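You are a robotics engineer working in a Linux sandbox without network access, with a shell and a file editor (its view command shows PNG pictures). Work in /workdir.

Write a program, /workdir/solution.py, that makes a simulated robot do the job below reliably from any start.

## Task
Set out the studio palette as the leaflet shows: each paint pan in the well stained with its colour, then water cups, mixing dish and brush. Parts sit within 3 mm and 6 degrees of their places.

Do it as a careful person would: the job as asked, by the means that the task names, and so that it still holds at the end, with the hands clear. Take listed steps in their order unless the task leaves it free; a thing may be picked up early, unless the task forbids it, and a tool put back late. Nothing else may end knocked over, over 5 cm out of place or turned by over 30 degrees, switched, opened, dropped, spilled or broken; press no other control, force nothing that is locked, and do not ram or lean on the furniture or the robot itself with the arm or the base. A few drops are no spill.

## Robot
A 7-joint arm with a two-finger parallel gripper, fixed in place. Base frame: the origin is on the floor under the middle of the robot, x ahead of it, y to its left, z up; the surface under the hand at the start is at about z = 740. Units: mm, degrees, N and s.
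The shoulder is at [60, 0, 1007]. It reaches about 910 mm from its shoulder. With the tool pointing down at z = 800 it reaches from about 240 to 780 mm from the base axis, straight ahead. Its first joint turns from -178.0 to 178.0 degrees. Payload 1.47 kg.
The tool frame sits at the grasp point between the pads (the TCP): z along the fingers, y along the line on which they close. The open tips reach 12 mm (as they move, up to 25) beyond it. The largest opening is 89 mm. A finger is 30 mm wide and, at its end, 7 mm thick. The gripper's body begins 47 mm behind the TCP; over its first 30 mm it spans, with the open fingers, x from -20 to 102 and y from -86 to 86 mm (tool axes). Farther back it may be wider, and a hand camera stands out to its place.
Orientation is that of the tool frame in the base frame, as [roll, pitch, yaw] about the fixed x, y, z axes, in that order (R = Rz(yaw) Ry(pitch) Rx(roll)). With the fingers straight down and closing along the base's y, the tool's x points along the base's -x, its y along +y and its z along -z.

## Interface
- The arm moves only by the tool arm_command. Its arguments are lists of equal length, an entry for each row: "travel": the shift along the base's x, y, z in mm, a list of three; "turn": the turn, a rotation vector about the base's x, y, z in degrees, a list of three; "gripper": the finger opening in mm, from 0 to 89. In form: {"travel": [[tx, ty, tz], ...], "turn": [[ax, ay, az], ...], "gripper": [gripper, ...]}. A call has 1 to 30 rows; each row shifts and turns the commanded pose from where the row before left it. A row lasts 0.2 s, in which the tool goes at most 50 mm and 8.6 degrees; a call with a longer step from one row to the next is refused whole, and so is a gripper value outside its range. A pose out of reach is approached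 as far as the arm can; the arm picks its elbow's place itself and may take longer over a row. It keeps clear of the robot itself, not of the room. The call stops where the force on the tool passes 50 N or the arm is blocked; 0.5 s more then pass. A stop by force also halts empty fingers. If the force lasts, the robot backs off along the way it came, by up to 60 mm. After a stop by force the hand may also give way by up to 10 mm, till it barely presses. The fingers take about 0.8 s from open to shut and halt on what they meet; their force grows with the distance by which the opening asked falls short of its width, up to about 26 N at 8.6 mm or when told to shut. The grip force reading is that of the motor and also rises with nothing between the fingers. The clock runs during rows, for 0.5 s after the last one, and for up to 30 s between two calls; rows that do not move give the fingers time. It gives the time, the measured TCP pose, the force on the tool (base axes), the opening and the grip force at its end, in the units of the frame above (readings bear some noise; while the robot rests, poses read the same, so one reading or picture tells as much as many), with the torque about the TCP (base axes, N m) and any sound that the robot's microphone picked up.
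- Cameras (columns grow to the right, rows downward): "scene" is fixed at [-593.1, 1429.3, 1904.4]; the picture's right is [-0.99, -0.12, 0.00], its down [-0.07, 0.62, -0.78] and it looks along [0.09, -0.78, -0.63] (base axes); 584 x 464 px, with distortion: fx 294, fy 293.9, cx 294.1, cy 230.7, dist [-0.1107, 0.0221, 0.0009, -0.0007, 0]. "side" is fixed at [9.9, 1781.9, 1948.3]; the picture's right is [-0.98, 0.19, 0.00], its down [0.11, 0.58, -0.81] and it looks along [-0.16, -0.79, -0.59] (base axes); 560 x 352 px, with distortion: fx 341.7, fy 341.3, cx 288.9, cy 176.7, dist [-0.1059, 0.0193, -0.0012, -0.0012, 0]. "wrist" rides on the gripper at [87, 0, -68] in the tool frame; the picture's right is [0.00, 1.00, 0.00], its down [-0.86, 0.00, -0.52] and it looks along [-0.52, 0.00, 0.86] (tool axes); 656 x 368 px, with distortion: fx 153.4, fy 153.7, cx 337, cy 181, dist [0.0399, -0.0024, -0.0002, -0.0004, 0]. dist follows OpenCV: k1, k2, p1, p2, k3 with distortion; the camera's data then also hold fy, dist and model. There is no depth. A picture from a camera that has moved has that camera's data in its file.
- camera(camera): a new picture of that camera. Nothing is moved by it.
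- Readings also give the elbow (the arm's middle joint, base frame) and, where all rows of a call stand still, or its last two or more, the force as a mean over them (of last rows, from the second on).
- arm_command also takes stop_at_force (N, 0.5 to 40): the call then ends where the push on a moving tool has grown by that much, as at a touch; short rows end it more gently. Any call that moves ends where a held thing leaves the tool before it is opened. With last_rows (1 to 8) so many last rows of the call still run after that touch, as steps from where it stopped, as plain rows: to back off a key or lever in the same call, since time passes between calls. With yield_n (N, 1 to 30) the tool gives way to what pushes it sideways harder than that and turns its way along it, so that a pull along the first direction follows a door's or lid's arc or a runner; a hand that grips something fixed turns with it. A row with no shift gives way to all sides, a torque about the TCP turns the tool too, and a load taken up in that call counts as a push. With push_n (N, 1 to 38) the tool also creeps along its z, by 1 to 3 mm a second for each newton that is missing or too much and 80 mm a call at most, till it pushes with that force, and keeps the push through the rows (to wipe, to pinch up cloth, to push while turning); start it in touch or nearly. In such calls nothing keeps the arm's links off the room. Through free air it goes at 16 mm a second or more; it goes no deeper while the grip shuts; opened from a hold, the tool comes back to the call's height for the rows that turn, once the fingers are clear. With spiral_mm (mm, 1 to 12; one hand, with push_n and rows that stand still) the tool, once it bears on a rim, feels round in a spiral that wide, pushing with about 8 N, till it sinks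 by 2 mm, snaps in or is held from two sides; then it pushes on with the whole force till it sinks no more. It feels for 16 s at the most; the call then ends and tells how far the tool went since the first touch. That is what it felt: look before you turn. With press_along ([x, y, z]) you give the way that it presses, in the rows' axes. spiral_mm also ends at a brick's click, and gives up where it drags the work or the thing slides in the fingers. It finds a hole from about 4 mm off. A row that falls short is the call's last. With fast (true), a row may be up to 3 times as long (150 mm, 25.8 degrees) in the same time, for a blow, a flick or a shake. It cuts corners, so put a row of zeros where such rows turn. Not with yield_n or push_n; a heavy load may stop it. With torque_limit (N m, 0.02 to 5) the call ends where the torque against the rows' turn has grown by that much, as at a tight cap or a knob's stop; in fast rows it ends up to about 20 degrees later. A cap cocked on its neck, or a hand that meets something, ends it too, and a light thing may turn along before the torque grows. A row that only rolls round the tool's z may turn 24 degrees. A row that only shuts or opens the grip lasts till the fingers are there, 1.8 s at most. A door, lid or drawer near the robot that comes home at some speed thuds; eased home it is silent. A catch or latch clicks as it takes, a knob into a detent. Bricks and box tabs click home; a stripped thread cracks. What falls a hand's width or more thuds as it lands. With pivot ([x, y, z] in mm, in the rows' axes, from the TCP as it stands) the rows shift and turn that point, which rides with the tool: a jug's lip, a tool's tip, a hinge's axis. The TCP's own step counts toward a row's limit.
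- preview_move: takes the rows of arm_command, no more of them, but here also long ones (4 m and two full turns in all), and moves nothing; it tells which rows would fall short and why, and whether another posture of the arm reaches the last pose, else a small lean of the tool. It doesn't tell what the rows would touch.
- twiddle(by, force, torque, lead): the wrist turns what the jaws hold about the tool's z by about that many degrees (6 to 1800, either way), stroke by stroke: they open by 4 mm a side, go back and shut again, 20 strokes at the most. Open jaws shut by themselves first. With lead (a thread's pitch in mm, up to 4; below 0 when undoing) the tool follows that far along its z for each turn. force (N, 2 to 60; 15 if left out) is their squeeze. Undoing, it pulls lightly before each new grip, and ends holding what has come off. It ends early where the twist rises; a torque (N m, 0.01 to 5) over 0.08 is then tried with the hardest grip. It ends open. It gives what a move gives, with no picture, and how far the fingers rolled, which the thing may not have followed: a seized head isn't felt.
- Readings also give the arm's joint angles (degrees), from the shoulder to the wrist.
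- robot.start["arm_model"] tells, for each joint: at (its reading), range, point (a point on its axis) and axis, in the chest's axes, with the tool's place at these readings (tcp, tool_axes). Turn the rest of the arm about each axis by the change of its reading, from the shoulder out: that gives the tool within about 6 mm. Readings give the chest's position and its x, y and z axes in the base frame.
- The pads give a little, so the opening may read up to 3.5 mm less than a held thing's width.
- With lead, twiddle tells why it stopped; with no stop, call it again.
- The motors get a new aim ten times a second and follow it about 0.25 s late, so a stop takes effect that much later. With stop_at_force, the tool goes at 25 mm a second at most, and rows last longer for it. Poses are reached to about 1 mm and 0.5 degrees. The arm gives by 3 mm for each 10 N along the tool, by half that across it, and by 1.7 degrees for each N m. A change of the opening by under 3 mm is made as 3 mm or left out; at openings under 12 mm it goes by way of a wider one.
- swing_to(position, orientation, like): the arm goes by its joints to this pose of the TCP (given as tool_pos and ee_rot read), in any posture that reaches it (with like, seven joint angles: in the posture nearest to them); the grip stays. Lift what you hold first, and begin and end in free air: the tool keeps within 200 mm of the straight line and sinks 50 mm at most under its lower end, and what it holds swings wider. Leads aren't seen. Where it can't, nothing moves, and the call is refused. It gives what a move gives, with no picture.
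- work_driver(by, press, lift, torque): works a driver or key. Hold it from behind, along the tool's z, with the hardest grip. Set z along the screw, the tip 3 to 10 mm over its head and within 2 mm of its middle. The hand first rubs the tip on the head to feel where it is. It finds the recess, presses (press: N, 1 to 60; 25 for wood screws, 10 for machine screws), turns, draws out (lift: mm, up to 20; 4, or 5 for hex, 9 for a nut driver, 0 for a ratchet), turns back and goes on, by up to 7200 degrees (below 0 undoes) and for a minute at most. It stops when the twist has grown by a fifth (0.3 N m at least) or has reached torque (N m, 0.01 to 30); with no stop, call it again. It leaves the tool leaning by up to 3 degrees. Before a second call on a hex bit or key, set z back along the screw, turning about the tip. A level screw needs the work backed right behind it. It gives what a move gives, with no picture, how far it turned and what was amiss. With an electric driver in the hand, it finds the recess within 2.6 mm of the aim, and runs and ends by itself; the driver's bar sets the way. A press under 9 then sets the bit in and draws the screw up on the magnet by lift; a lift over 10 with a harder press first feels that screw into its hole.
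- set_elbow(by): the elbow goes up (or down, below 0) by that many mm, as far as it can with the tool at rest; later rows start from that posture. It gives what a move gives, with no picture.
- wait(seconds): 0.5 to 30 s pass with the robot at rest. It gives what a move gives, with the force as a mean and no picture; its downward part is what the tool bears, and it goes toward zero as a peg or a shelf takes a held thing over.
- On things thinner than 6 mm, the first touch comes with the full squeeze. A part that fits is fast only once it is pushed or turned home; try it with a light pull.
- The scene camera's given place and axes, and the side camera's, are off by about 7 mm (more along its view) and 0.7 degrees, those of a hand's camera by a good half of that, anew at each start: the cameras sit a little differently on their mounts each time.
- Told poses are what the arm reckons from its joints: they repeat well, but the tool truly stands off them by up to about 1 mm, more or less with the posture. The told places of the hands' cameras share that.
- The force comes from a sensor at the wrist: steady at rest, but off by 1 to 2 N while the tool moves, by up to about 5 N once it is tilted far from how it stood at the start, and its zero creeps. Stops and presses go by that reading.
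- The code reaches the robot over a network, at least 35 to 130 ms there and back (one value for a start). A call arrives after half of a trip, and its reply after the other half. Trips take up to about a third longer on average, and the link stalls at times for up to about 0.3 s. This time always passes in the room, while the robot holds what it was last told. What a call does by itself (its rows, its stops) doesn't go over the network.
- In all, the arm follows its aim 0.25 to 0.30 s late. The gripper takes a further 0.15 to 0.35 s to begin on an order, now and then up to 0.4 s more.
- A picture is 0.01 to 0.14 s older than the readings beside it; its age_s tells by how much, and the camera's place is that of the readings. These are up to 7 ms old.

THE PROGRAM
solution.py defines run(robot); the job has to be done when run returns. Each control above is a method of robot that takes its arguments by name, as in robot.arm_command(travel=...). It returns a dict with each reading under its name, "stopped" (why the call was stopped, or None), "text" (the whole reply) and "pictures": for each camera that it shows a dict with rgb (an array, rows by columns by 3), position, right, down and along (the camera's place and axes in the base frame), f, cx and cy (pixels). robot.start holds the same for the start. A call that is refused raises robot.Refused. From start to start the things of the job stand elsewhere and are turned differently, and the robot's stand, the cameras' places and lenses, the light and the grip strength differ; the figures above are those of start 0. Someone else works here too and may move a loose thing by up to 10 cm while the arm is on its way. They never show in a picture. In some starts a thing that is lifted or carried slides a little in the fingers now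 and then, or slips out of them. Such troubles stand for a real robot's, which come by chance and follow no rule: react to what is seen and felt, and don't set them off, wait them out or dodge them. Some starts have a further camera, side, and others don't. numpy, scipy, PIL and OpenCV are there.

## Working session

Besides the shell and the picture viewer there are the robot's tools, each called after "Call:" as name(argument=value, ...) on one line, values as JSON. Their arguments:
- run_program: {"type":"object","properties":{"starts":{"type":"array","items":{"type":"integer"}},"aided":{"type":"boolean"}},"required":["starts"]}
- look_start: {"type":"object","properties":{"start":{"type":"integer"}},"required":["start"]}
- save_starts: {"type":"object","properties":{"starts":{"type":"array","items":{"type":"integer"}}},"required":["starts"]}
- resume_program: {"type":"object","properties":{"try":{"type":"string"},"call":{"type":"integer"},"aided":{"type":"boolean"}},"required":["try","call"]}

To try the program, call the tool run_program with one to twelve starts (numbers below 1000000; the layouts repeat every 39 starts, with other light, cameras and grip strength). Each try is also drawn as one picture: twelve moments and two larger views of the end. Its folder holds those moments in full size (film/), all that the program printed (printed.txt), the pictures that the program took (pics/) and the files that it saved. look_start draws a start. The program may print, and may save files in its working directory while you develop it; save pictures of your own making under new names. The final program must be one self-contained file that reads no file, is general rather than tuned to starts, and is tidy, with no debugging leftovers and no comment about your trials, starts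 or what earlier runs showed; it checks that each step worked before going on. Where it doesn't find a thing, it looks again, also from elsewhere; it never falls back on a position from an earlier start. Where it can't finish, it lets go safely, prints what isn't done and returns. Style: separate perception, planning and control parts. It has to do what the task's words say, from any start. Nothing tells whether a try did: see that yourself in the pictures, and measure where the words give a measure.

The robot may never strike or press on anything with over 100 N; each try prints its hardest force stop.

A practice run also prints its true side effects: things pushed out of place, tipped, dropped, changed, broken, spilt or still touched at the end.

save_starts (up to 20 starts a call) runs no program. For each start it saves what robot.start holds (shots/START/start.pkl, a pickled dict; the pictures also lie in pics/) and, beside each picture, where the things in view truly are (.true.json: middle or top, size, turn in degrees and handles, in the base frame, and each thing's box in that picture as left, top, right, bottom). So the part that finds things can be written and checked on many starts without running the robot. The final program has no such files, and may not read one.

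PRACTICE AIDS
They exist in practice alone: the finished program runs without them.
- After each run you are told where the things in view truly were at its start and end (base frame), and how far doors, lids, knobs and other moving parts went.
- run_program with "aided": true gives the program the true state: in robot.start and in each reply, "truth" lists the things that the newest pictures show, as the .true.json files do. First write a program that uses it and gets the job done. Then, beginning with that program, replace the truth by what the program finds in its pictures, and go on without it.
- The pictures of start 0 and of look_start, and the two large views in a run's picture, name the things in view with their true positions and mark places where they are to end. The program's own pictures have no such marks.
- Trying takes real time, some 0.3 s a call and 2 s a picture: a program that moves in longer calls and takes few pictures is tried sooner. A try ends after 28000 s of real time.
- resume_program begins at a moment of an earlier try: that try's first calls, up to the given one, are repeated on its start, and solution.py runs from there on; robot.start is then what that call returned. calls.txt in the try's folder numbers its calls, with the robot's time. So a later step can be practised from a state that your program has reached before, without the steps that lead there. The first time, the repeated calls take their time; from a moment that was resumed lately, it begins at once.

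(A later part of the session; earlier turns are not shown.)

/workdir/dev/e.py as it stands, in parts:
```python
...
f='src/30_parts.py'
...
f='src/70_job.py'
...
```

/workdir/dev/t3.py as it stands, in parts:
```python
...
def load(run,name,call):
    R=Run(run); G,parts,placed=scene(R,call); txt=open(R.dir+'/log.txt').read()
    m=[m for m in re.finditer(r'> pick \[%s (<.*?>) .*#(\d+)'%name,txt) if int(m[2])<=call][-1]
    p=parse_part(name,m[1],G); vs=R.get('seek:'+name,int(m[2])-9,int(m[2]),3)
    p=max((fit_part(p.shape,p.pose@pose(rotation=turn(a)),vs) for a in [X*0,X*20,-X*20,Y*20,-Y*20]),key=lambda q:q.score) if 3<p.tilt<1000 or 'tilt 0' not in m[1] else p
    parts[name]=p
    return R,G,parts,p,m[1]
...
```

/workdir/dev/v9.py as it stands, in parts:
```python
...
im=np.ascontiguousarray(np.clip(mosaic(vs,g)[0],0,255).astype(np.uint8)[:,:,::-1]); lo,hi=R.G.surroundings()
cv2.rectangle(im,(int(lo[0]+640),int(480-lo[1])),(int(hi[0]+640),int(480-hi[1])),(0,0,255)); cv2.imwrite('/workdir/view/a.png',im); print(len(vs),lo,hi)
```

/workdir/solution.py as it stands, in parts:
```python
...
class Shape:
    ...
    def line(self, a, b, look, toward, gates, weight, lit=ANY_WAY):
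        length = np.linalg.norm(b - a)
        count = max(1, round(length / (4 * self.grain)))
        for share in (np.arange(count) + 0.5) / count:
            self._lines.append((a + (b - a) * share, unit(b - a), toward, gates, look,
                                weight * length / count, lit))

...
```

Call:
run_program(starts=[223,224,225,226,227,228,229,230], aided=false)

```text
start 223: the program ran to its end; ended at 890 s after 707 calls; force stops 0; side effects: none; picture: runs/034_start223/film.png
truly, at the start (base frame, mm): green paint pan middle [503.0, 244.0, 759.0], turned 16.0 degrees; teal paint pan middle [544.0, 198.0, 759.0], turned 124.0 degrees; blue paint pan middle [598.0, 233.0, 759.0], turned 180.0 degrees; black paint pan middle [261.0, 779.0, 759.0], turned -157.0 degrees; grey paint pan middle [542.0, 113.0, 753.0], turned 135.0 degrees; brown paint pan middle [210.0, 380.0, 759.0], turned -30.0 degrees; purple paint pan middle [143.0, 567.0, 759.0], turned -38.0 degrees; pink paint pan middle [250.0, 352.0, 759.0], turned 147.0 degrees; red paint pan middle [533.0, 335.0, 759.0], turned 47.0 degrees; orange paint pan middle [443.0, 204.0, 759.0], turned -83.0 degrees; gold paint pan middle [567.0, 303.0, 759.0], turned -41.0 degrees; yellow paint pan middle [84.0, 752.0, 753.0], turned -47.0 degrees; beige paint pan middle [107.0, 621.0, 759.0], turned 163.0 degrees; white paint pan middle [332.0, 271.0, 759.0], turned -82.0 degrees; mixing dish middle [211.0, 682.0, 766.0], turned -137.0 degrees; small water cup middle [561.0, 486.0, 768.0], turned 166.0 degrees
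truly, at the end (base frame, mm): green paint pan middle [350.0, 592.0, 765.0], turned -45.0 degrees; teal paint pan middle [383.0, 559.0, 765.0], turned 135.0 degrees; blue paint pan middle [416.0, 526.0, 765.0], turned -45.0 degrees; black paint pan middle [447.0, 494.0, 765.0], turned -45.0 degrees; grey paint pan middle [480.0, 461.0, 765.0], turned -45.0 degrees; brown paint pan middle [466.0, 405.0, 765.0], turned -135.0 degrees; purple paint pan middle [433.0, 373.0, 765.0], turned 45.0 degrees; pink paint pan middle [377.0, 360.0, 765.0], turned 135.0 degrees; red paint pan middle [345.0, 392.0, 765.0], turned -45.0 degrees; orange paint pan middle [313.0, 426.0, 765.0], turned -45.0 degrees; gold paint pan middle [281.0, 458.0, 765.0], turned 135.0 degrees; yellow paint pan middle [248.0, 491.0, 765.0], turned 135.0 degrees; beige paint pan middle [262.0, 546.0, 765.0], turned 45.0 degrees; white paint pan middle [295.0, 579.0, 765.0], turned -135.0 degrees; mixing dish middle [343.0, 497.0, 772.0], turned 135.0 degrees; small water cup middle [392.0, 413.0, 774.0], turned -165.0 degrees
The palette is set out.

start 224: the program ran to its end; ended at 805 s after 618 calls; force stops 0; side effects: none; picture: runs/034_start224/film.png
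truly, at the start (base frame, mm): green paint pan middle [600.0, 115.0, 759.0], turned -121.0 degrees; teal paint pan middle [660.0, 83.0, 759.0], turned -73.0 degrees; blue paint pan middle [678.0, 162.0, 759.0], turned 137.0 degrees; black paint pan middle [61.0, 523.0, 753.0], turned -54.0 degrees; grey paint pan middle [624.0, -17.0, 755.0], turned -150.0 degrees; brown paint pan middle [392.0, 592.0, 759.0], turned -170.0 degrees; purple paint pan middle [339.0, 510.0, 759.0], turned 171.0 degrees; pink paint pan middle [218.0, 287.0, 756.0], turned 107.0 degrees; red paint pan middle [541.0, 152.0, 759.0], turned -49.0 degrees; orange paint pan middle [632.0, 211.0, 759.0], turned -64.0 degrees; gold paint pan middle [711.0, 126.0, 759.0], turned -105.0 degrees; yellow paint pan middle [189.0, 489.0, 759.0], turned 154.0 degrees; beige paint pan middle [110.0, 552.0, 754.0], turned -131.0 degrees; white paint pan middle [660.0, 349.0, 759.0], turned -117.0 degrees; mixing dish middle [241.0, 606.0, 766.0], turned -178.0 degrees; small water cup middle [738.0, 229.0, 768.0], turned 51.0 degrees
truly, at the end (base frame, mm): green paint pan middle [421.0, 452.0, 765.0], turned 135.0 degrees; teal paint pan middle [453.0, 419.0, 765.0], turned -45.0 degrees; blue paint pan middle [486.0, 387.0, 765.0], turned 135.0 degrees; black paint pan middle [518.0, 355.0, 765.0], turned -45.0 degrees; grey paint pan middle [551.0, 322.0, 765.0], turned -46.0 degrees; brown paint pan middle [538.0, 266.0, 765.0], turned -135.0 degrees; purple paint pan middle [504.0, 234.0, 765.0], turned -135.0 degrees; pink paint pan middle [449.0, 221.0, 765.0], turned -45.0 degrees; red paint pan middle [417.0, 253.0, 765.0], turned -45.0 degrees; orange paint pan middle [384.0, 286.0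, 765.0], turned -45.0 degrees; gold paint pan middle [351.0, 318.0, 765.0], turned -45.0 degrees; yellow paint pan middle [319.0, 351.0, 765.0], turned 135.0 degrees; beige paint pan middle [333.0, 406.0, 765.0], turned 45.0 degrees; white paint pan middle [365.0, 439.0, 765.0], turned -135.0 degrees; mixing dish middle [414.0, 358.0, 772.0], turned 135.0 degrees; small water cup middle [463.0, 273.0, 774.0], turned -10.0 degrees
The palette is set out.

start 225: the program ran to its end; ended at 739 s after 582 calls; force stops 0; side effects: none; picture: runs/034_start225/film.png
truly, at the start (base frame, mm): green paint pan middle [514.0, 108.0, 759.0], turned -41.0 degrees; teal paint pan middle [461.0, 55.0, 759.0], turned -52.0 degrees; blue paint pan middle [596.0, 16.0, 748.0], turned 135.0 degrees; black paint pan middle [277.0, 619.0, 759.0], turned -107.0 degrees; grey paint pan middle [609.0, 117.0, 759.0], turned 124.0 degrees; brown paint pan middle [121.0, 353.0, 759.0], turned -147.0 degrees; purple paint pan middle [152.0, 416.0, 759.0], turned -10.0 degrees; pink paint pan middle [-4.0, 465.0, 759.0], turned -119.0 degrees; red paint pan middle [697.0, 137.0, 757.0], turned -165.0 degrees; orange paint pan middle [454.0, 173.0, 759.0], turned -50.0 degrees; gold paint pan middle [648.0, 81.0, 755.0], turned -77.0 degrees; yellow paint pan middle [145.0, 520.0, 759.0], turned -127.0 degrees; beige paint pan middle [119.0, 628.0, 755.0], turned 63.0 degrees; white paint pan middle [501.0, -25.0, 759.0], turned 29.0 degrees; mixing dish middle [216.0, 562.0, 766.0], turned -41.0 degrees; small water cup middle [598.0, 292.0, 768.0], turned 139.0 degrees
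truly, at the end (base frame, mm): green paint pan middle [350.0, 451.0, 765.0], turned -45.0 degrees; teal paint pan middle [383.0, 419.0, 765.0], turned -45.0 degrees; blue paint pan middle [416.0, 387.0, 765.0], turned -45.0 degrees; black paint pan middle [448.0, 355.0, 765.0], turned -45.0 degrees; grey paint pan middle [481.0, 322.0, 765.0], turned -45.0 degrees; brown paint pan middle [466.0, 266.0, 765.0], turned -135.0 degrees; purple paint pan middle [434.0, 233.0, 765.0], turned 45.0 degrees; pink paint pan middle [378.0, 220.0, 765.0], turned 135.0 degrees; red paint pan middle [346.0, 252.0, 765.0], turned 135.0 degrees; orange paint pan middle [313.0, 286.0, 765.0], turned 135.0 degrees; gold paint pan middle [281.0, 317.0, 765.0], turned -45.0 degrees; yellow paint pan middle [249.0, 350.0, 765.0], turned 135.0 degrees; beige paint pan middle [262.0, 406.0, 765.0], turned 45.0 degrees; white paint pan middle [294.0, 438.0, 765.0], turned 45.0 degrees; mixing dish middle [343.0, 357.0, 772.0], turned -45.0 degrees; small water cup middle [426.0, 308.0, 774.0], turned -132.0 degrees
The palette is set out.

start 226: the program ran to its end; ended at 786 s after 599 calls; force stops 0; side effects: none; picture: runs/034_start226/film.png
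truly, at the start (base frame, mm): green paint pan middle [537.0, 193.0, 759.0], turned -67.0 degrees; teal paint pan middle [537.0, 58.0, 759.0], turned 77.0 degrees; blue paint pan middle [605.0, 112.0, 756.0], turned -104.0 degrees; black paint pan middle [334.0, 691.0, 755.0], turned 82.0 degrees; grey paint pan middle [675.0, 167.0, 753.0], turned -130.0 degrees; brown paint pan middle [354.0, 614.0, 759.0], turned -58.0 degrees; purple paint pan middle [193.0, 300.0, 753.0], turned -148.0 degrees; pink paint pan middle [15.0, 565.0, 759.0], turned -26.0 degrees; red paint pan middle [492.0, 242.0, 759.0], turned 166.0 degrees; orange paint pan middle [426.0, 113.0, 759.0], turned -110.0 degrees; gold paint pan middle [477.0, 135.0, 759.0], turned 138.0 degrees; yellow paint pan middle [83.0, 666.0, 755.0], turned -4.0 degrees; beige paint pan middle [136.0, 556.0, 759.0], turned -54.0 degrees; white paint pan middle [356.0, 164.0, 759.0], turned 39.0 degrees; mixing dish middle [216.0, 633.0, 766.0], turned -41.0 degrees; small water cup middle [588.0, 421.0, 768.0], turned -94.0 degrees
truly, at the end (base frame, mm): green paint pan middle [350.0, 522.0, 765.0], turned -45.0 degrees; teal paint pan middle [382.0, 490.0, 765.0], turned -45.0 degrees; blue paint pan middle [415.0, 457.0, 765.0], turned -45.0 degrees; black paint pan middle [448.0, 424.0, 765.0], turned 135.0 degrees; grey paint pan middle [480.0, 393.0, 765.0], turned -45.0 degrees; brown paint pan middle [466.0, 337.0, 765.0], turned 45.0 degrees; purple paint pan middle [434.0, 304.0, 765.0], turned -135.0 degrees; pink paint pan middle [378.0, 291.0, 765.0], turned -45.0 degrees; red paint pan middle [346.0, 323.0, 765.0], turned 135.0 degrees; orange paint pan middle [313.0, 356.0, 765.0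], turned -45.0 degrees; gold paint pan middle [281.0, 388.0, 765.0], turned 135.0 degrees; yellow paint pan middle [249.0, 421.0, 765.0], turned -45.0 degrees; beige paint pan middle [262.0, 476.0, 765.0], turned -135.0 degrees; white paint pan middle [294.0, 509.0, 765.0], turned 45.0 degrees; mixing dish middle [343.0, 428.0, 772.0], turned -45.0 degrees; small water cup middle [427.0, 378.0, 774.0], turned -77.0 degrees
The palette is set out.

start 227: the program ran to its end; ended at 760 s after 622 calls; force stops 0; side effects: none; picture: runs/034_start227/film.png
truly, at the start (base frame, mm): green paint pan middle [642.0, 247.0, 759.0], turned 78.0 degrees; teal paint pan middle [595.0, 182.0, 759.0], turned 95.0 degrees; blue paint pan middle [674.0, 162.0, 753.0], turned -42.0 degrees; black paint pan middle [388.0, 598.0, 759.0], turned 36.0 degrees; grey paint pan middle [505.0, 82.0, 759.0], turned -46.0 degrees; brown paint pan middle [16.0, 512.0, 759.0], turned 146.0 degrees; purple paint pan middle [139.0, 347.0, 753.0], turned 40.0 degrees; pink paint pan middle [165.0, 498.0, 759.0], turned 136.0 degrees; red paint pan middle [500.0, 260.0, 759.0], turned 123.0 degrees; orange paint pan middle [396.0, 140.0, 759.0], turned 35.0 degrees; gold paint pan middle [589.0, 76.0, 753.0], turned 118.0 degrees; beige paint pan middle [113.0, 557.0, 759.0], turned -53.0 degrees; white paint pan middle [574.0, 413.0, 759.0], turned 21.0 degrees; mixing dish middle [186.0, 630.0, 766.0], turned -49.0 degrees; small water cup middle [619.0, 348.0, 768.0], turned -42.0 degrees; small water cup middle [711.0, 280.0, 768.0], turned 98.0 degrees
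truly, at the end (base frame, mm): green paint pan middle [350.0, 523.0, 765.0], turned -45.0 degrees; teal paint pan middle [383.0, 490.0, 765.0], turned -45.0 degrees; blue paint pan middle [415.0, 457.0, 765.0], turned 135.0 degrees; black paint pan middle [448.0, 425.0, 765.0], turned 135.0 degrees; grey paint pan middle [480.0, 392.0, 765.0], turned 135.0 degrees; brown paint pan middle [467.0, 337.0, 765.0], turned 45.0 degrees; purple paint pan middle [434.0, 303.0, 765.0], turned -135.0 degrees; pink paint pan middle [378.0, 291.0, 765.0], turned 135.0 degrees; red paint pan middle [345.0, 323.0, 765.0], turned 135.0 degrees; orange paint pan middle [313.0, 356.0, 765.0], turned 135.0 degrees; gold paint pan middle [281.0, 388.0, 765.0], turned 135.0 degrees; yellow paint pan middle [249.0, 421.0, 765.0], turned 135.0 degrees; beige paint pan middle [262.0, 477.0, 765.0], turned -135.0 degrees; white paint pan middle [295.0, 509.0, 765.0], turned 45.0 degrees; mixing dish middle [343.0, 428.0, 772.0], turned -45.0 degrees; small water cup middle [393.0, 345.0, 774.0], turned 2.0 degrees
The palette is set out.

start 228: the program ran to its end; ended at 725 s after 577 calls; force stops 0; side effects: none; picture: runs/034_start228/film.png
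truly, at the start (base frame, mm): green paint pan middle [514.0, 108.0, 759.0], turned -41.0 degrees; teal paint pan middle [530.0, 39.0, 759.0], turned 131.0 degrees; blue paint pan middle [593.0, 53.0, 759.0], turned -116.0 degrees; black paint pan middle [57.0, 473.0, 759.0], turned 31.0 degrees; grey paint pan middle [665.0, 92.0, 754.0], turned 55.0 degrees; brown paint pan middle [154.0, 314.0, 759.0], turned 90.0 degrees; purple paint pan middle [158.0, 444.0, 759.0], turned -55.0 degrees; pink paint pan middle [269.0, 644.0, 759.0], turned 108.0 degrees; red paint pan middle [374.0, 73.0, 759.0], turned -42.0 degrees; orange paint pan middle [685.0, 270.0, 755.0], turned 15.0 degrees; gold paint pan middle [567.0, 161.0, 759.0], turned -41.0 degrees; yellow paint pan middle [35.0, 558.0, 748.0], turned -50.0 degrees; beige paint pan middle [114.0, 641.0, 748.0], turned -44.0 degrees; white paint pan middle [568.0, 241.0, 759.0], turned 117.0 degrees; mixing dish middle [190.0, 561.0, 766.0], turned 47.0 degrees; small water cup middle [694.0, 167.0, 768.0], turned -137.0 degrees
truly, at the end (base frame, mm): green paint pan middle [350.0, 452.0, 765.0], turned -45.0 degrees; teal paint pan middle [382.0, 419.0, 765.0], turned 135.0 degrees; blue paint pan middle [415.0, 387.0, 765.0], turned -45.0 degrees; black paint pan middle [447.0, 355.0, 765.0], turned 135.0 degrees; grey paint pan middle [480.0, 322.0, 765.0], turned 135.0 degrees; brown paint pan middle [467.0, 266.0, 765.0], turned -135.0 degrees; purple paint pan middle [434.0, 234.0, 765.0], turned 45.0 degrees; pink paint pan middle [378.0, 220.0, 765.0], turned 135.0 degrees; red paint pan middle [346.0, 253.0, 765.0], turned -45.0 degrees; orange paint pan middle [314.0, 285.0, 765.0], turned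 -45.0 degrees; gold paint pan middle [281.0, 318.0, 765.0], turned -45.0 degrees; yellow paint pan middle [248.0, 350.0, 765.0], turned -45.0 degrees; beige paint pan middle [262.0, 406.0, 765.0], turned -135.0 degrees; white paint pan middle [294.0, 438.0, 765.0], turned -135.0 degrees; mixing dish middle [343.0, 357.0, 772.0], turned -45.0 degrees; small water cup middle [392.0, 274.0, 774.0], turned -77.0 degrees
The palette is set out.

start 229: the program ran to its end; ended at 1089 s after 803 calls; force stops 0; side effects: none; picture: runs/034_start229/film.png
truly, at the start (base frame, mm): green paint pan middle [655.0, 163.0, 759.0], turned 100.0 degrees; teal paint pan middle [513.0, 95.0, 759.0], turned 17.0 degrees; blue paint pan middle [566.0, 17.0, 759.0], turned -169.0 degrees; black paint pan middle [253.0, 532.0, 759.0], turned -22.0 degrees; grey paint pan middle [611.0, 95.0, 759.0], turned 73.0 degrees; brown paint pan middle [168.0, 403.0, 759.0], turned 82.0 degrees; purple paint pan middle [118.0, 312.0, 755.0], turned -31.0 degrees; pink paint pan middle [139.0, 455.0, 759.0], turned 102.0 degrees; red paint pan middle [600.0, 337.0, 759.0], turned -114.0 degrees; orange paint pan middle [258.0, 213.0, 759.0], turned 50.0 degrees; gold paint pan middle [702.0, 112.0, 748.0], turned 142.0 degrees; yellow paint pan middle [77.0, 592.0, 753.0], turned 143.0 degrees; beige paint pan middle [91.0, 508.0, 759.0], turned -139.0 degrees; white paint pan middle [280.0, 149.0, 755.0], turned 125.0 degrees; mixing dish middle [191.0, 583.0, 766.0], turned 45.0 degrees; small water cup middle [576.0, 235.0, 768.0], turned 108.0 degrees
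truly, at the end (base frame, mm): green paint pan middle [350.0, 452.0, 765.0], turned -45.0 degrees; teal paint pan middle [382.0, 420.0, 765.0], turned -45.0 degrees; blue paint pan middle [416.0, 387.0, 765.0], turned -45.0 degrees; black paint pan middle [448.0, 355.0, 765.0], turned -45.0 degrees; grey paint pan middle [480.0, 321.0, 765.0], turned 135.0 degrees; brown paint pan middle [466.0, 266.0, 765.0], turned -135.0 degrees; purple paint pan middle [434.0, 233.0, 765.0], turned 45.0 degrees; pink paint pan middle [379.0, 220.0, 765.0], turned 134.0 degrees; red paint pan middle [346.0, 253.0, 765.0], turned -45.0 degrees; orange paint pan middle [313.0, 286.0, 765.0], turned 135.0 degrees; gold paint pan middle [281.0, 318.0, 765.0], turned 135.0 degrees; yellow paint pan middle [248.0, 351.0, 765.0], turned -45.0 degrees; beige paint pan middle [262.0, 406.0, 765.0], turned 45.0 degrees; white paint pan middle [294.0, 438.0, 765.0], turned 45.0 degrees; mixing dish middle [343.0, 357.0, 772.0], turned -45.0 degrees; small water cup middle [426.0, 308.0, 774.0], turned -163.0 degrees
The palette is set out.

start 230: the program ran to its end; ended at 779 s after 620 calls; force stops 0; side effects: none; picture: runs/034_start230/film.png
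truly, at the start (base frame, mm): green paint pan middle [464.0, -338.0, 759.0], turned 132.0 degrees; teal paint pan middle [336.0, -248.0, 759.0], turned -94.0 degrees; blue paint pan middle [399.0, -235.0, 759.0], turned -79.0 degrees; black paint pan middle [291.0, 239.0, 759.0], turned -21.0 degrees; grey paint pan middle [339.0, -325.0, 759.0], turned -48.0 degrees; brown paint pan middle [322.0, 349.0, 759.0], turned -91.0 degrees; purple paint pan middle [349.0, 248.0, 759.0], turned -115.0 degrees; pink paint pan middle [310.0, 412.0, 755.0], turned 9.0 degrees; red paint pan middle [557.0, -347.0, 757.0], turned -25.0 degrees; orange paint pan middle [315.0, -175.0, 759.0], turned -87.0 degrees; gold paint pan middle [498.0, -262.0, 759.0], turned 22.0 degrees; yellow paint pan middle [465.0, 416.0, 753.0], turned 73.0 degrees; beige paint pan middle [399.0, 335.0, 759.0], turned 166.0 degrees; white paint pan middle [274.0, -46.0, 759.0], turned 109.0 degrees; mixing dish middle [500.0, 295.0, 766.0], turned -86.0 degrees; small water cup middle [594.0, -266.0, 768.0], turned -87.0 degrees
truly, at the end (base frame, mm): green paint pan middle [517.0, 121.0, 765.0], turned 91.0 degrees; teal paint pan middle [517.0, 75.0, 765.0], turned -89.0 degrees; blue paint pan middle [517.0, 29.0, 765.0], turned 90.0 degrees; black paint pan middle [516.0, -17.0, 765.0], turned 90.0 degrees; grey paint pan middle [516.0, -63.0, 765.0], turned 90.0 degrees; brown paint pan middle [468.0, -93.0, 765.0], turned -180.0 degrees; purple paint pan middle [421.0, -93.0, 765.0], turned 0.0 degrees; pink paint pan middle [373.0, -63.0, 765.0], turned -91.0 degrees; red paint pan middle [373.0, -17.0, 765.0], turned 90.0 degrees; orange paint pan middle [373.0, 29.0, 765.0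], turned -90.0 degrees; gold paint pan middle [373.0, 74.0, 765.0], turned 90.0 degrees; yellow paint pan middle [373.0, 121.0, 765.0], turned 90.0 degrees; beige paint pan middle [422.0, 151.0, 765.0], turned -180.0 degrees; white paint pan middle [468.0, 151.0, 765.0], turned -180.0 degrees; mixing dish middle [445.0, 59.0, 772.0], turned -90.0 degrees; small water cup middle [420.0, -35.0, 774.0], turned -22.0 degrees
The palette is set out.
```

```bash
cd /workdir && ls runs/034_start223 runs/034_start223/film; ls runs/034_start223/pics | tail -5; cat dev/v2.py
```

```text
runs/034_start223:
calls.txt
film
film.png
pics
printed.txt
solution.py

runs/034_start223/film:
00_0s.png
01_24s.png
02_62s.png
03_112s.png
04_144s.png
05_228s.png
06_284s.png
07_391s.png
08_486s.png
09_605s.png
10_831s.png
11_890s.png
748_wrist.png
751_wrist.json
751_wrist.png
754_wrist.json
754_wrist.png
from data import *
import sys
ims=[]
for R in runs(sys.argv[1]):
    vs=[R.view(d) for d in R.raw[-4:]]; P=R.P
    v=best_views(vs,carry(P,(64,0,20)),1,True)[0]; ims.append(label(crop(v,carry(P,(64,0,15)),40,4)[0],R.name))
    g=level_grid(P,(-160,-140),(160,115),8,1.)[::-1]; v=best_views(vs,carry(P,(0,-114,10)),1)[0]
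    im=np.clip(v.flattened(level_grid(P,(-120,-170),(120,70),10.9,.75)[::-1])[0],0,255).astype(np.uint8)[:,:,::-1]; ims.append(np.ascontiguousarray(im))
sheet(ims,4)
```

View /workdir/runs/034_start223/film.png

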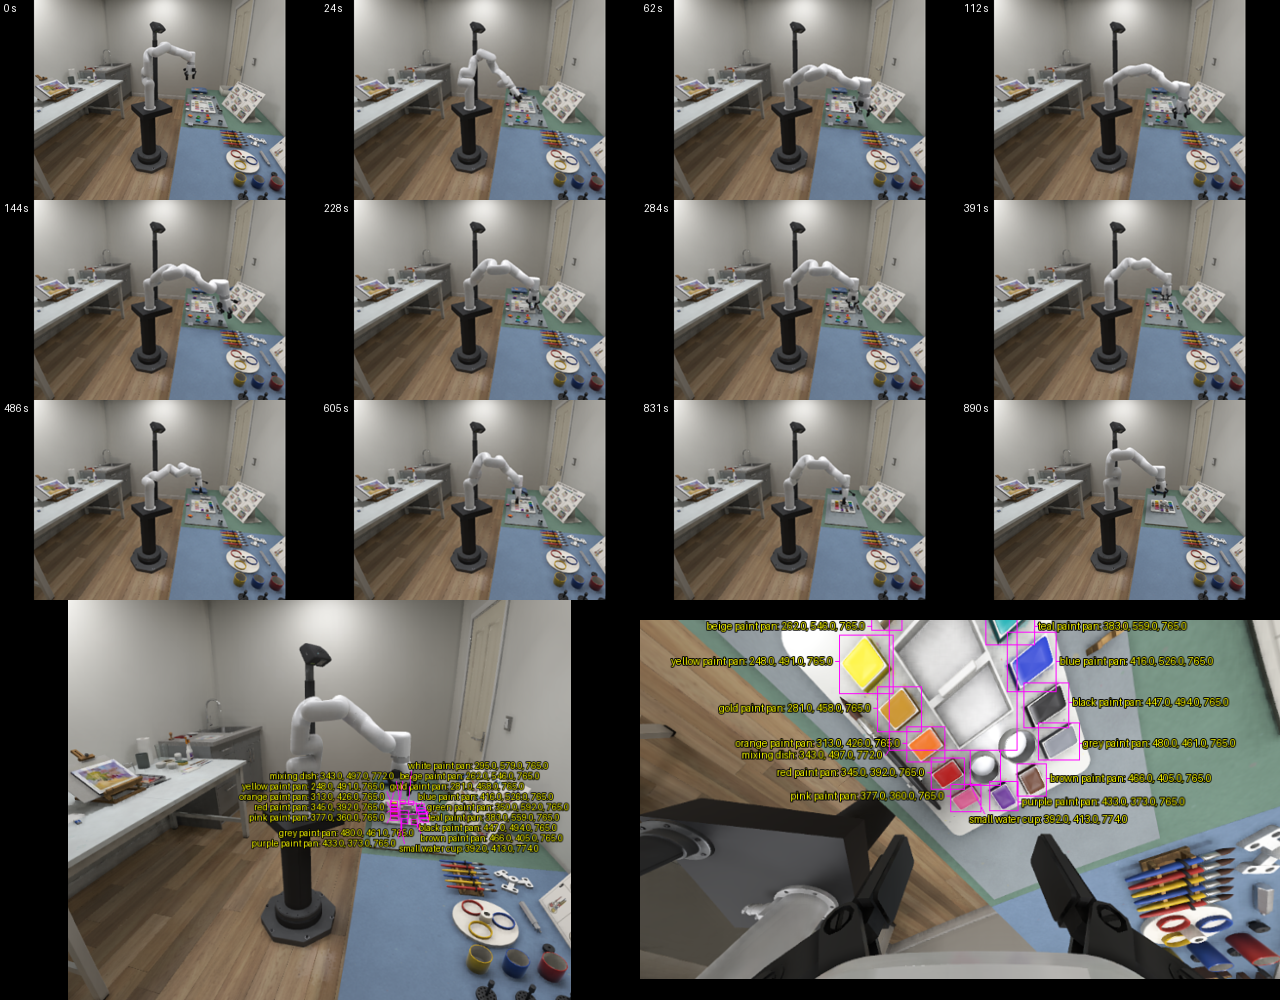

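```bash
cd /workdir && cat runs/034_start223/pics/754_wrist.json; echo; cat dev/data.py | head -60; grep -n "class View" -A60 solution.py | head -110; grep -n "BRUSH\|FORK" solution.py | head -40
```

```text
{"position": [365.1, 460.0, 908.1], "right": [0.9806, 0.1961, 0.0042], "down": [0.1747, -0.8824, 0.4369], "along": [0.0893, -0.4276, -0.8995], "f": 153.4, "cx": 337.0, "cy": 181.0, "fy": 153.7, "dist": [0.0399, -0.0024, -0.0002, -0.0004, 0], "model": "radial", "age_s": 0.025}
from sol import *
import sol, pickle, glob, time
np.set_printoptions(suppress=True,linewidth=200)
def shots(run,mount=None):
    if mount is None:
        d=pickle.load(open(run+'/shots.pkl','rb')); mount=Mount(d,reading_pose(d)); c=cal(run); mount.error=c['err']; mount.place=c.get('place',mount.place)
    out=[]
    with open(run+'/shots.pkl','rb') as f:
        while True:
            try: d=pickle.load(f)
            except EOFError: break
            d['rgb']=cv2.imdecode(d['rgb'],1)
            v=View(d,reading_pose(d),d['width'],mount); v.tag=d['tag']; v.truth=d['truth']; v.call=d['call']; out.append(v)
    return out
def cal(run): return pickle.load(open(run+'/cal.pkl','rb'))
def crop(v,pt,r=36,s=4):
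    u=v.project(np.array(pt,float)); M=np.array([[s,0,r*s-u[0]*s],[0,s,r*s-u[1]*s]])
    return np.ascontiguousarray(np.clip(cv2.warpAffine(v.rgb,M,(2*r*s,2*r*s),flags=cv2.INTER_CUBIC),0,255).astype(np.uint8)[:,:,::-1]),M
def sheet(ims,cols,name='a'):
    ims=list(ims)
    while len(ims)%cols: ims.append(ims[0]*0)
    cv2.imwrite(f'/workdir/view/{name}.png',np.vstack([np.hstack(ims[i:i+cols]) for i in range(0,len(ims),cols)]))
def label(im,t,y=12): cv2.putText(im,t,(2,y),0,.42,(0,0,0),3); cv2.putText(im,t,(2,y),0,.42,(0,255,255),1); return im
def ray(v,u):
    K=np.array([[v.focal[0],0,v.middle[0]],[0,v.focal[1],v.middle[1]],[0,0,1]])
    x=cv2.undistortPointsIter(np.array([[u]],float),K,np.array(v.distortion,float),None,None,(3,50,1e-6))[0,0]
    return unit(v.camera[:3,:3]@np.r_[x,1])
def uncrop(M,p): return (np.array(p,float)-M[:,2])/M[0,0]
def onz(v,u,z): d=ray(v,u); return v.eye+d*(z-v.eye[2])/d[2]
def tri(obs):
    A=np.zeros((3,3));b=np.zeros(3)
    for v,u in obs: d=ray(v,u); Q=np.eye(3)-np.outer(d,d); A+=Q; b+=Q@v.eye
    return np.linalg.solve(A,b)

def draw(im,M,v,part,col=None):
    S=part.shape; w=S.weights_from(carry(inverse(part.pose),v.eye),part.pose[2,:3]); i=np.nonzero(w)[0]
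    for k,u in zip(i,v.project(carry(part.pose,S.points[i]))):
        p=M@np.r_[u,1]; cv2.circle(im,(int(p[0]*4),int(p[1]*4)),4,col or [(0,0,255),(0,255,0),(255,255,0)][S.looks[k]],-1,8,2)
    return im
def sname(s): return 'white' if s is WHITE_PAN else s.kind
def nms(parts):
    out=[]
    for p in parts:
        if not any(p.overlaps(o) for o in out): out.append(p)
    return out
def truth_pose(v,name):
    for t in v.truth or []:
        if t['name'].startswith(name): return t
class Run:
    def __init__(s,name):
        s.dir=name if '/' in name else '/workdir/runs/'+name; s.name=s.dir.split('/')[-1]; s.cal=cal(s.dir); s.raw=[]
        with open(s.dir+'/shots.pkl','rb') as f:
            while True:
                try: s.raw.append(pickle.load(f))
                except EOFError: break
        s.mount=Mount(s.raw[0],reading_pose(s.raw[0])); s.mount.error=s.cal['err']; s.mount.place=s.cal.get('place',s.mount.place); s.P=s.cal['P']; s.F=s.cal.get('frame',s.P); s._g=None
    def view(s,d):
        d=dict(d); d['rgb']=cv2.imdecode(d['rgb'],1); v=View(d,reading_pose(d),d['width'],s.mount); v.tag=d['tag']; v.truth=d['truth']; v.call=d['call']; return v
    def get(s,tag='',a=0,b=10**9,n=40): return [s.view(d) for d in [d for d in s.raw if d['tag'].startswith(tag) and a<=d['call']<=b][:n]]
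    def first(s): return [s.view(d) for d in s.raw[:30] if d['tag'] in('find_palette:','survey:')][:23]
392:class View:
393-    """A picture of the wrist camera with the state of the hand that took it."""
394-
395-    def __init__(self, picture, tool, opening, mount):
396-        self.rgb = np.ascontiguousarray(picture["rgb"], np.uint8)
397-        axes = np.array([picture["right"], picture["down"], picture["along"]], float).T
398-        self.told = pose(carry(tool, mount.place), Rotation.from_matrix(axes).as_matrix())
399-        self.focal = np.array([picture["f"], picture.get("fy", picture["f"])])
400-        self.middle = np.array([picture["cx"], picture["cy"]])
401-        self.distortion = picture.get("dist", [0.0] * 5)
402-        self.tool, self.opening, self.mount = tool, opening, mount
403-        smooth = cv2.GaussianBlur(self.rgb.astype(np.float32), (0, 0), 0.6)
404-        self.grey, tone = smooth.mean(2), np.log(smooth + 30)
405-        self.tone = np.dstack([tone, tone.min(2)])
406-        self.busy = cv2.dilate(np.sqrt(np.abs(cv2.cornerMinEigenVal(tone.min(2), 21))), np.ones((15, 15)))
407-        self.refresh()
408-
409-    def refresh(self):
410-        """Takes over the newest knowledge of the camera's mount."""
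411-        self.camera = nudged(self.told, self.mount.error)
412-        self.eye = self.camera[:3, 3]
413-        self.clear = self._unhidden()
414-
415-    def project(self, points, camera=None):
416-        camera = self.camera if camera is None else camera
417-        local = (points - camera[:3, 3]) @ camera[:3, :3]
418-        depth = np.maximum(local[..., 2], 1e-3)
419-        x, y = local[..., 0] / depth, local[..., 1] / depth
420-        k1, k2, p1, p2, k3 = self.distortion
421-        r = np.minimum(x * x + y * y, 9.0)
422-        k = 1 + r * (k1 + r * (k2 + r * k3))
423-        u = x * k + 2 * p1 * x * y + p2 * (r + 2 * x * x)
424-        v = y * k + 2 * p2 * x * y + p1 * (r + 2 * y * y)
425-        return np.stack([u, v], -1) * self.focal + self.middle
426-
427-    def _unhidden(self):
428-        """The pixels that the hand does not cover."""
429-        mask = np.ones(self.rgb.shape[:2], np.uint8)
430-        half, tip = self.opening / 2, tip_reach(self.opening)
431-        pieces = [corners((-20, -60, -70), (30, 60, -43))]
432-        for side in (-1, 1):
433-            knuckle = corners((-17, side * (half - 1), tip - 62), (17, side * (half + 19), tip - 38))
434-            pieces.append(np.vstack([corners((-12, side * (half - 1), tip - 1),
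435-                                             (12, side * (half + 8), tip + 1)),
436-                                     corners((-16, side * (half - 1), tip - 40),
437-                                             (16, side * (half + 11), tip - 16))]))
438-            pieces.append(np.vstack([knuckle, corners((-20, side * 10, -70), (22, side * 60, -60))]))
439-        for piece in pieces:
440-            outline = np.clip(self.project(carry(self.tool, piece)), -2000, 2000)
441-            cv2.fillConvexPoly(mask, cv2.convexHull(np.round(outline).astype(np.int32)), 0)
442-        mask[:2], mask[-2:], mask[:, :2], mask[:, -2:] = 0, 0, 0, 0
443-        return mask
444-
445-    def without(self, parts):
446-        """The same picture with what these parts cover left out."""
447-        view = copy.copy(self)
448-        view.clear = self.clear.copy()
449-        for piece in (piece for part in parts for piece in part.pieces()):
450-            if carry(inverse(self.camera), piece)[:, 2].min() > 15:
451-                outline = cv2.convexHull(np.round(self.project(piece)).astype(np.int32))
452-                cv2.fillConvexPoly(view.clear, outline, 0)
128:BRUSH_RADIUS, CRADLE_HEIGHT = 5.4, 9.6
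129:FORK_X, FORK_Y, FORK_SADDLE, FORK_TOP = 28.0, -114.7, 5.5, 15.0
354:    profile = [(2.8, 85), (BRUSH_RADIUS, 35), (BRUSH_RADIUS, -36), (4.8, -61.5), (4.8, -72), (1.0, -85)]
365:PAN_RIM, CUP, DISH, BRUSH = pan_rim(), cup_shape(), dish_shape(), brush_shape()
368:SHAPES.update({CUPS[0]: CUP, CUPS[1]: CUP, "mixing dish": DISH, "brush": BRUSH})
375:HOMES["brush"] = pose((0.5, FORK_Y, FORK_SADDLE + BRUSH_RADIUS), turn(Y * 90))
723:        for x in (-FORK_X, FORK_X):
724:            box((x, FORK_Y), (6, 24), FORK_TOP)
725:            box((x, FORK_Y), (8, 14), FORK_SADDLE)
828:SURE = {PAINTED_PAN: 0.35, PALE_PAN: 0.24, WHITE_PAN: 0.3, CUP: 0.3, DISH: 0.33, BRUSH: 0.4}
1006:    if downhill is not None and shape is BRUSH:
1027:    if shape is BRUSH:
1271:    lies_across = shape is BRUSH and fits and fits[0].score > SURE[shape] + 0.1
1299:    shift = (part.centre - home[:3, 3]) @ palette[:3, :3] * (1, 0.5 if part.shape is BRUSH else 1, 1)
1611:            off = abs(tilt - 90) if shape is BRUSH else tilt
1642:                           for along in (x + side * (BRUSH.radius + 22), -side * (PALETTE_HIGH[0] - 45)))
2099:            if brush.centre[2] - self.ground.height(brush.centre) > BRUSH_RADIUS + 5:
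2101:                self.cradle = [carry(axes, corners((x - 5, -14, -10), (x + 5, 14, 6))) for x in (-FORK_X, FORK_X)]
2107:        if part.shape is not BRUSH and part.tilt > 135:
2109:        elif part.shape is not BRUSH and part.tilt > 45:
2113:        elif distance > 135 or (part.shape is not BRUSH and part.tilt > 6):
2239:            if short > 4.2 and attempt == 2 and hand.shape is not BRUSH:
2262:        if part.shape is not BRUSH and part.tilt < 45:
2304:        if part.shape is not BRUSH or self.ground.is_on_palette(part.centre):
2311:                    self.parts[name] = Part(BRUSH, shifted(part.pose, (arm.aim - first)[:3, 3]))
```

```bash
cd /workdir && sed -n 366,378p solution.py && cat > dev/vend.py <<'EOF'
# usage: vend.py run:gx,gy,grx,gry,yx,yy ...   (true end places of green, grey, yellow pans)
import sys, json, glob, cv2, numpy as np
rows=[]
for a in sys.argv[1:]:
    run,n=a.split(':'); n=np.array(n.split(','),float).reshape(3,2); g,gr,y=n
    c=(gr+y)/2; ex=(gr-g)/np.linalg.norm(gr-g); ey=np.array([-ex[1],ex[0]])
    def W(x,yy,z): return np.stack([c[0]+x*ex[0]+yy*ey[0],c[1]+x*ex[1]+yy*ey[1],np.full_like(x,z)],-1)
    def proj(j,p):
        R=np.array([j['right'],j['down'],j['along']]); l=(p-j['position'])@R.T; x=l[...,0]/l[...,2]; v=l[...,1]/l[...,2]
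        r=x*x+v*v; k=1+r*(j['dist'][0]+r*j['dist'][1]); return np.stack([x*k*j['f']+j['cx'],v*k*j['fy']+j['cy']],-1).astype(np.float32)
    fs=sorted(glob.glob(f'/workdir/runs/{run}/pics/*_wrist.json'),key=lambda f:int(f.split('/')[-1].split('_')[0]))[-4:]
    js=[json.load(open(f)) for f in fs]
    def best(pt):
        sc=[]
        for j in js:
            u=proj(j,pt); d=pt-j['position']; ok=15<u[0]<640 and 15<u[1]<225
            sc.append(-d[2]/np.linalg.norm(d)**2+(0 if ok else -1))
        return int(np.argmax(sc))
    s=1.6
    X,Y=np.meshgrid(np.arange(-150,150,1/s),np.arange(110,-140,-1/s))
    k=best(W(np.array(0.),np.array(-80.),768)); m=proj(js[k],W(X,Y,768))
    im=cv2.remap(cv2.imread(fs[k].replace('.json','.png')),m[...,0],m[...,1],cv2.INTER_CUBIC)
    for x in(-84.5,85.5): cv2.line(im,(int((x+150)*s),int((110+105)*s)),(int((x+150)*s),int((110+125)*s)),(0,255,0),1)
    cv2.putText(im,run,(3,14),0,.5,(0,0,255),2)
    k=best(W(np.array(64.),np.array(0.),775)); u=proj(js[k],W(np.array(64.),np.array(0.),775)); r=40; z=5
    M=np.array([[z,0,80-u[0]*z+80],[0,z,r*z-u[1]*z]])
    cr=cv2.warpAffine(cv2.imread(fs[k].replace('.json','.png')),M,(320,400),flags=cv2.INTER_CUBIC)
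    rows.append(np.hstack([im[:400],cr]))
while len(rows)%2: rows.append(rows[0]*0)
cv2.imwrite('/workdir/view/a.png',np.vstack([np.hstack(rows[i:i+2]) for i in range(0,len(rows),2)]))
EOF
python dev/vend.py 034_start223:350,592,480,461,248,491 034_start224:421,452,551,322,319,351 034_start225:350,451,481,322,249,350 034_start226:350,522,480,393,249,421 034_start227:350,523,480,392,249,421 034_start228:350,452,480,322,248,350 034_start229:350,452,480,321,248,351 034_start230:517,121,516,-63,373,121; for r in runs/034_*; do echo $r; cat $r/printed.txt; done
```

```text
CUPS = tuple(CUP_WELLS)
SHAPES = {name: {"white": WHITE_PAN, "beige": PALE_PAN}.get(name, PAINTED_PAN) for name in PAN_WELLS}
SHAPES.update({CUPS[0]: CUP, CUPS[1]: CUP, "mixing dish": DISH, "brush": BRUSH})

# Where each part belongs, in the palette's frame and in the order of the work.
HOMES = {name: pose((x, y, PAN_SIZE[2] / 2 - WELL_DEPTH), turn(Z * angle))
         for name, (x, y, angle, _) in PAN_WELLS.items()}
HOMES.update({name: pose((*well, CUP_HEIGHT / 2 - WELL_DEPTH)) for name, well in CUP_WELLS.items()})
HOMES["mixing dish"] = pose((*DISH_WELL, DISH_SIZE[2] / 2 - WELL_DEPTH))
HOMES["brush"] = pose((0.5, FORK_Y, FORK_SADDLE + BRUSH_RADIUS), turn(Y * 90))
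STAGES = (tuple(PAN_WELLS), CUPS, ("mixing dish",), ("brush",))


runs/034_start223
The palette is set out.
runs/034_start224
The palette is set out.
runs/034_start225
The palette is set out.
runs/034_start226
The palette is set out.
runs/034_start227
The palette is set out.
runs/034_start228
The palette is set out.
runs/034_start229
The palette is set out.
runs/034_start230
The palette is set out.
```

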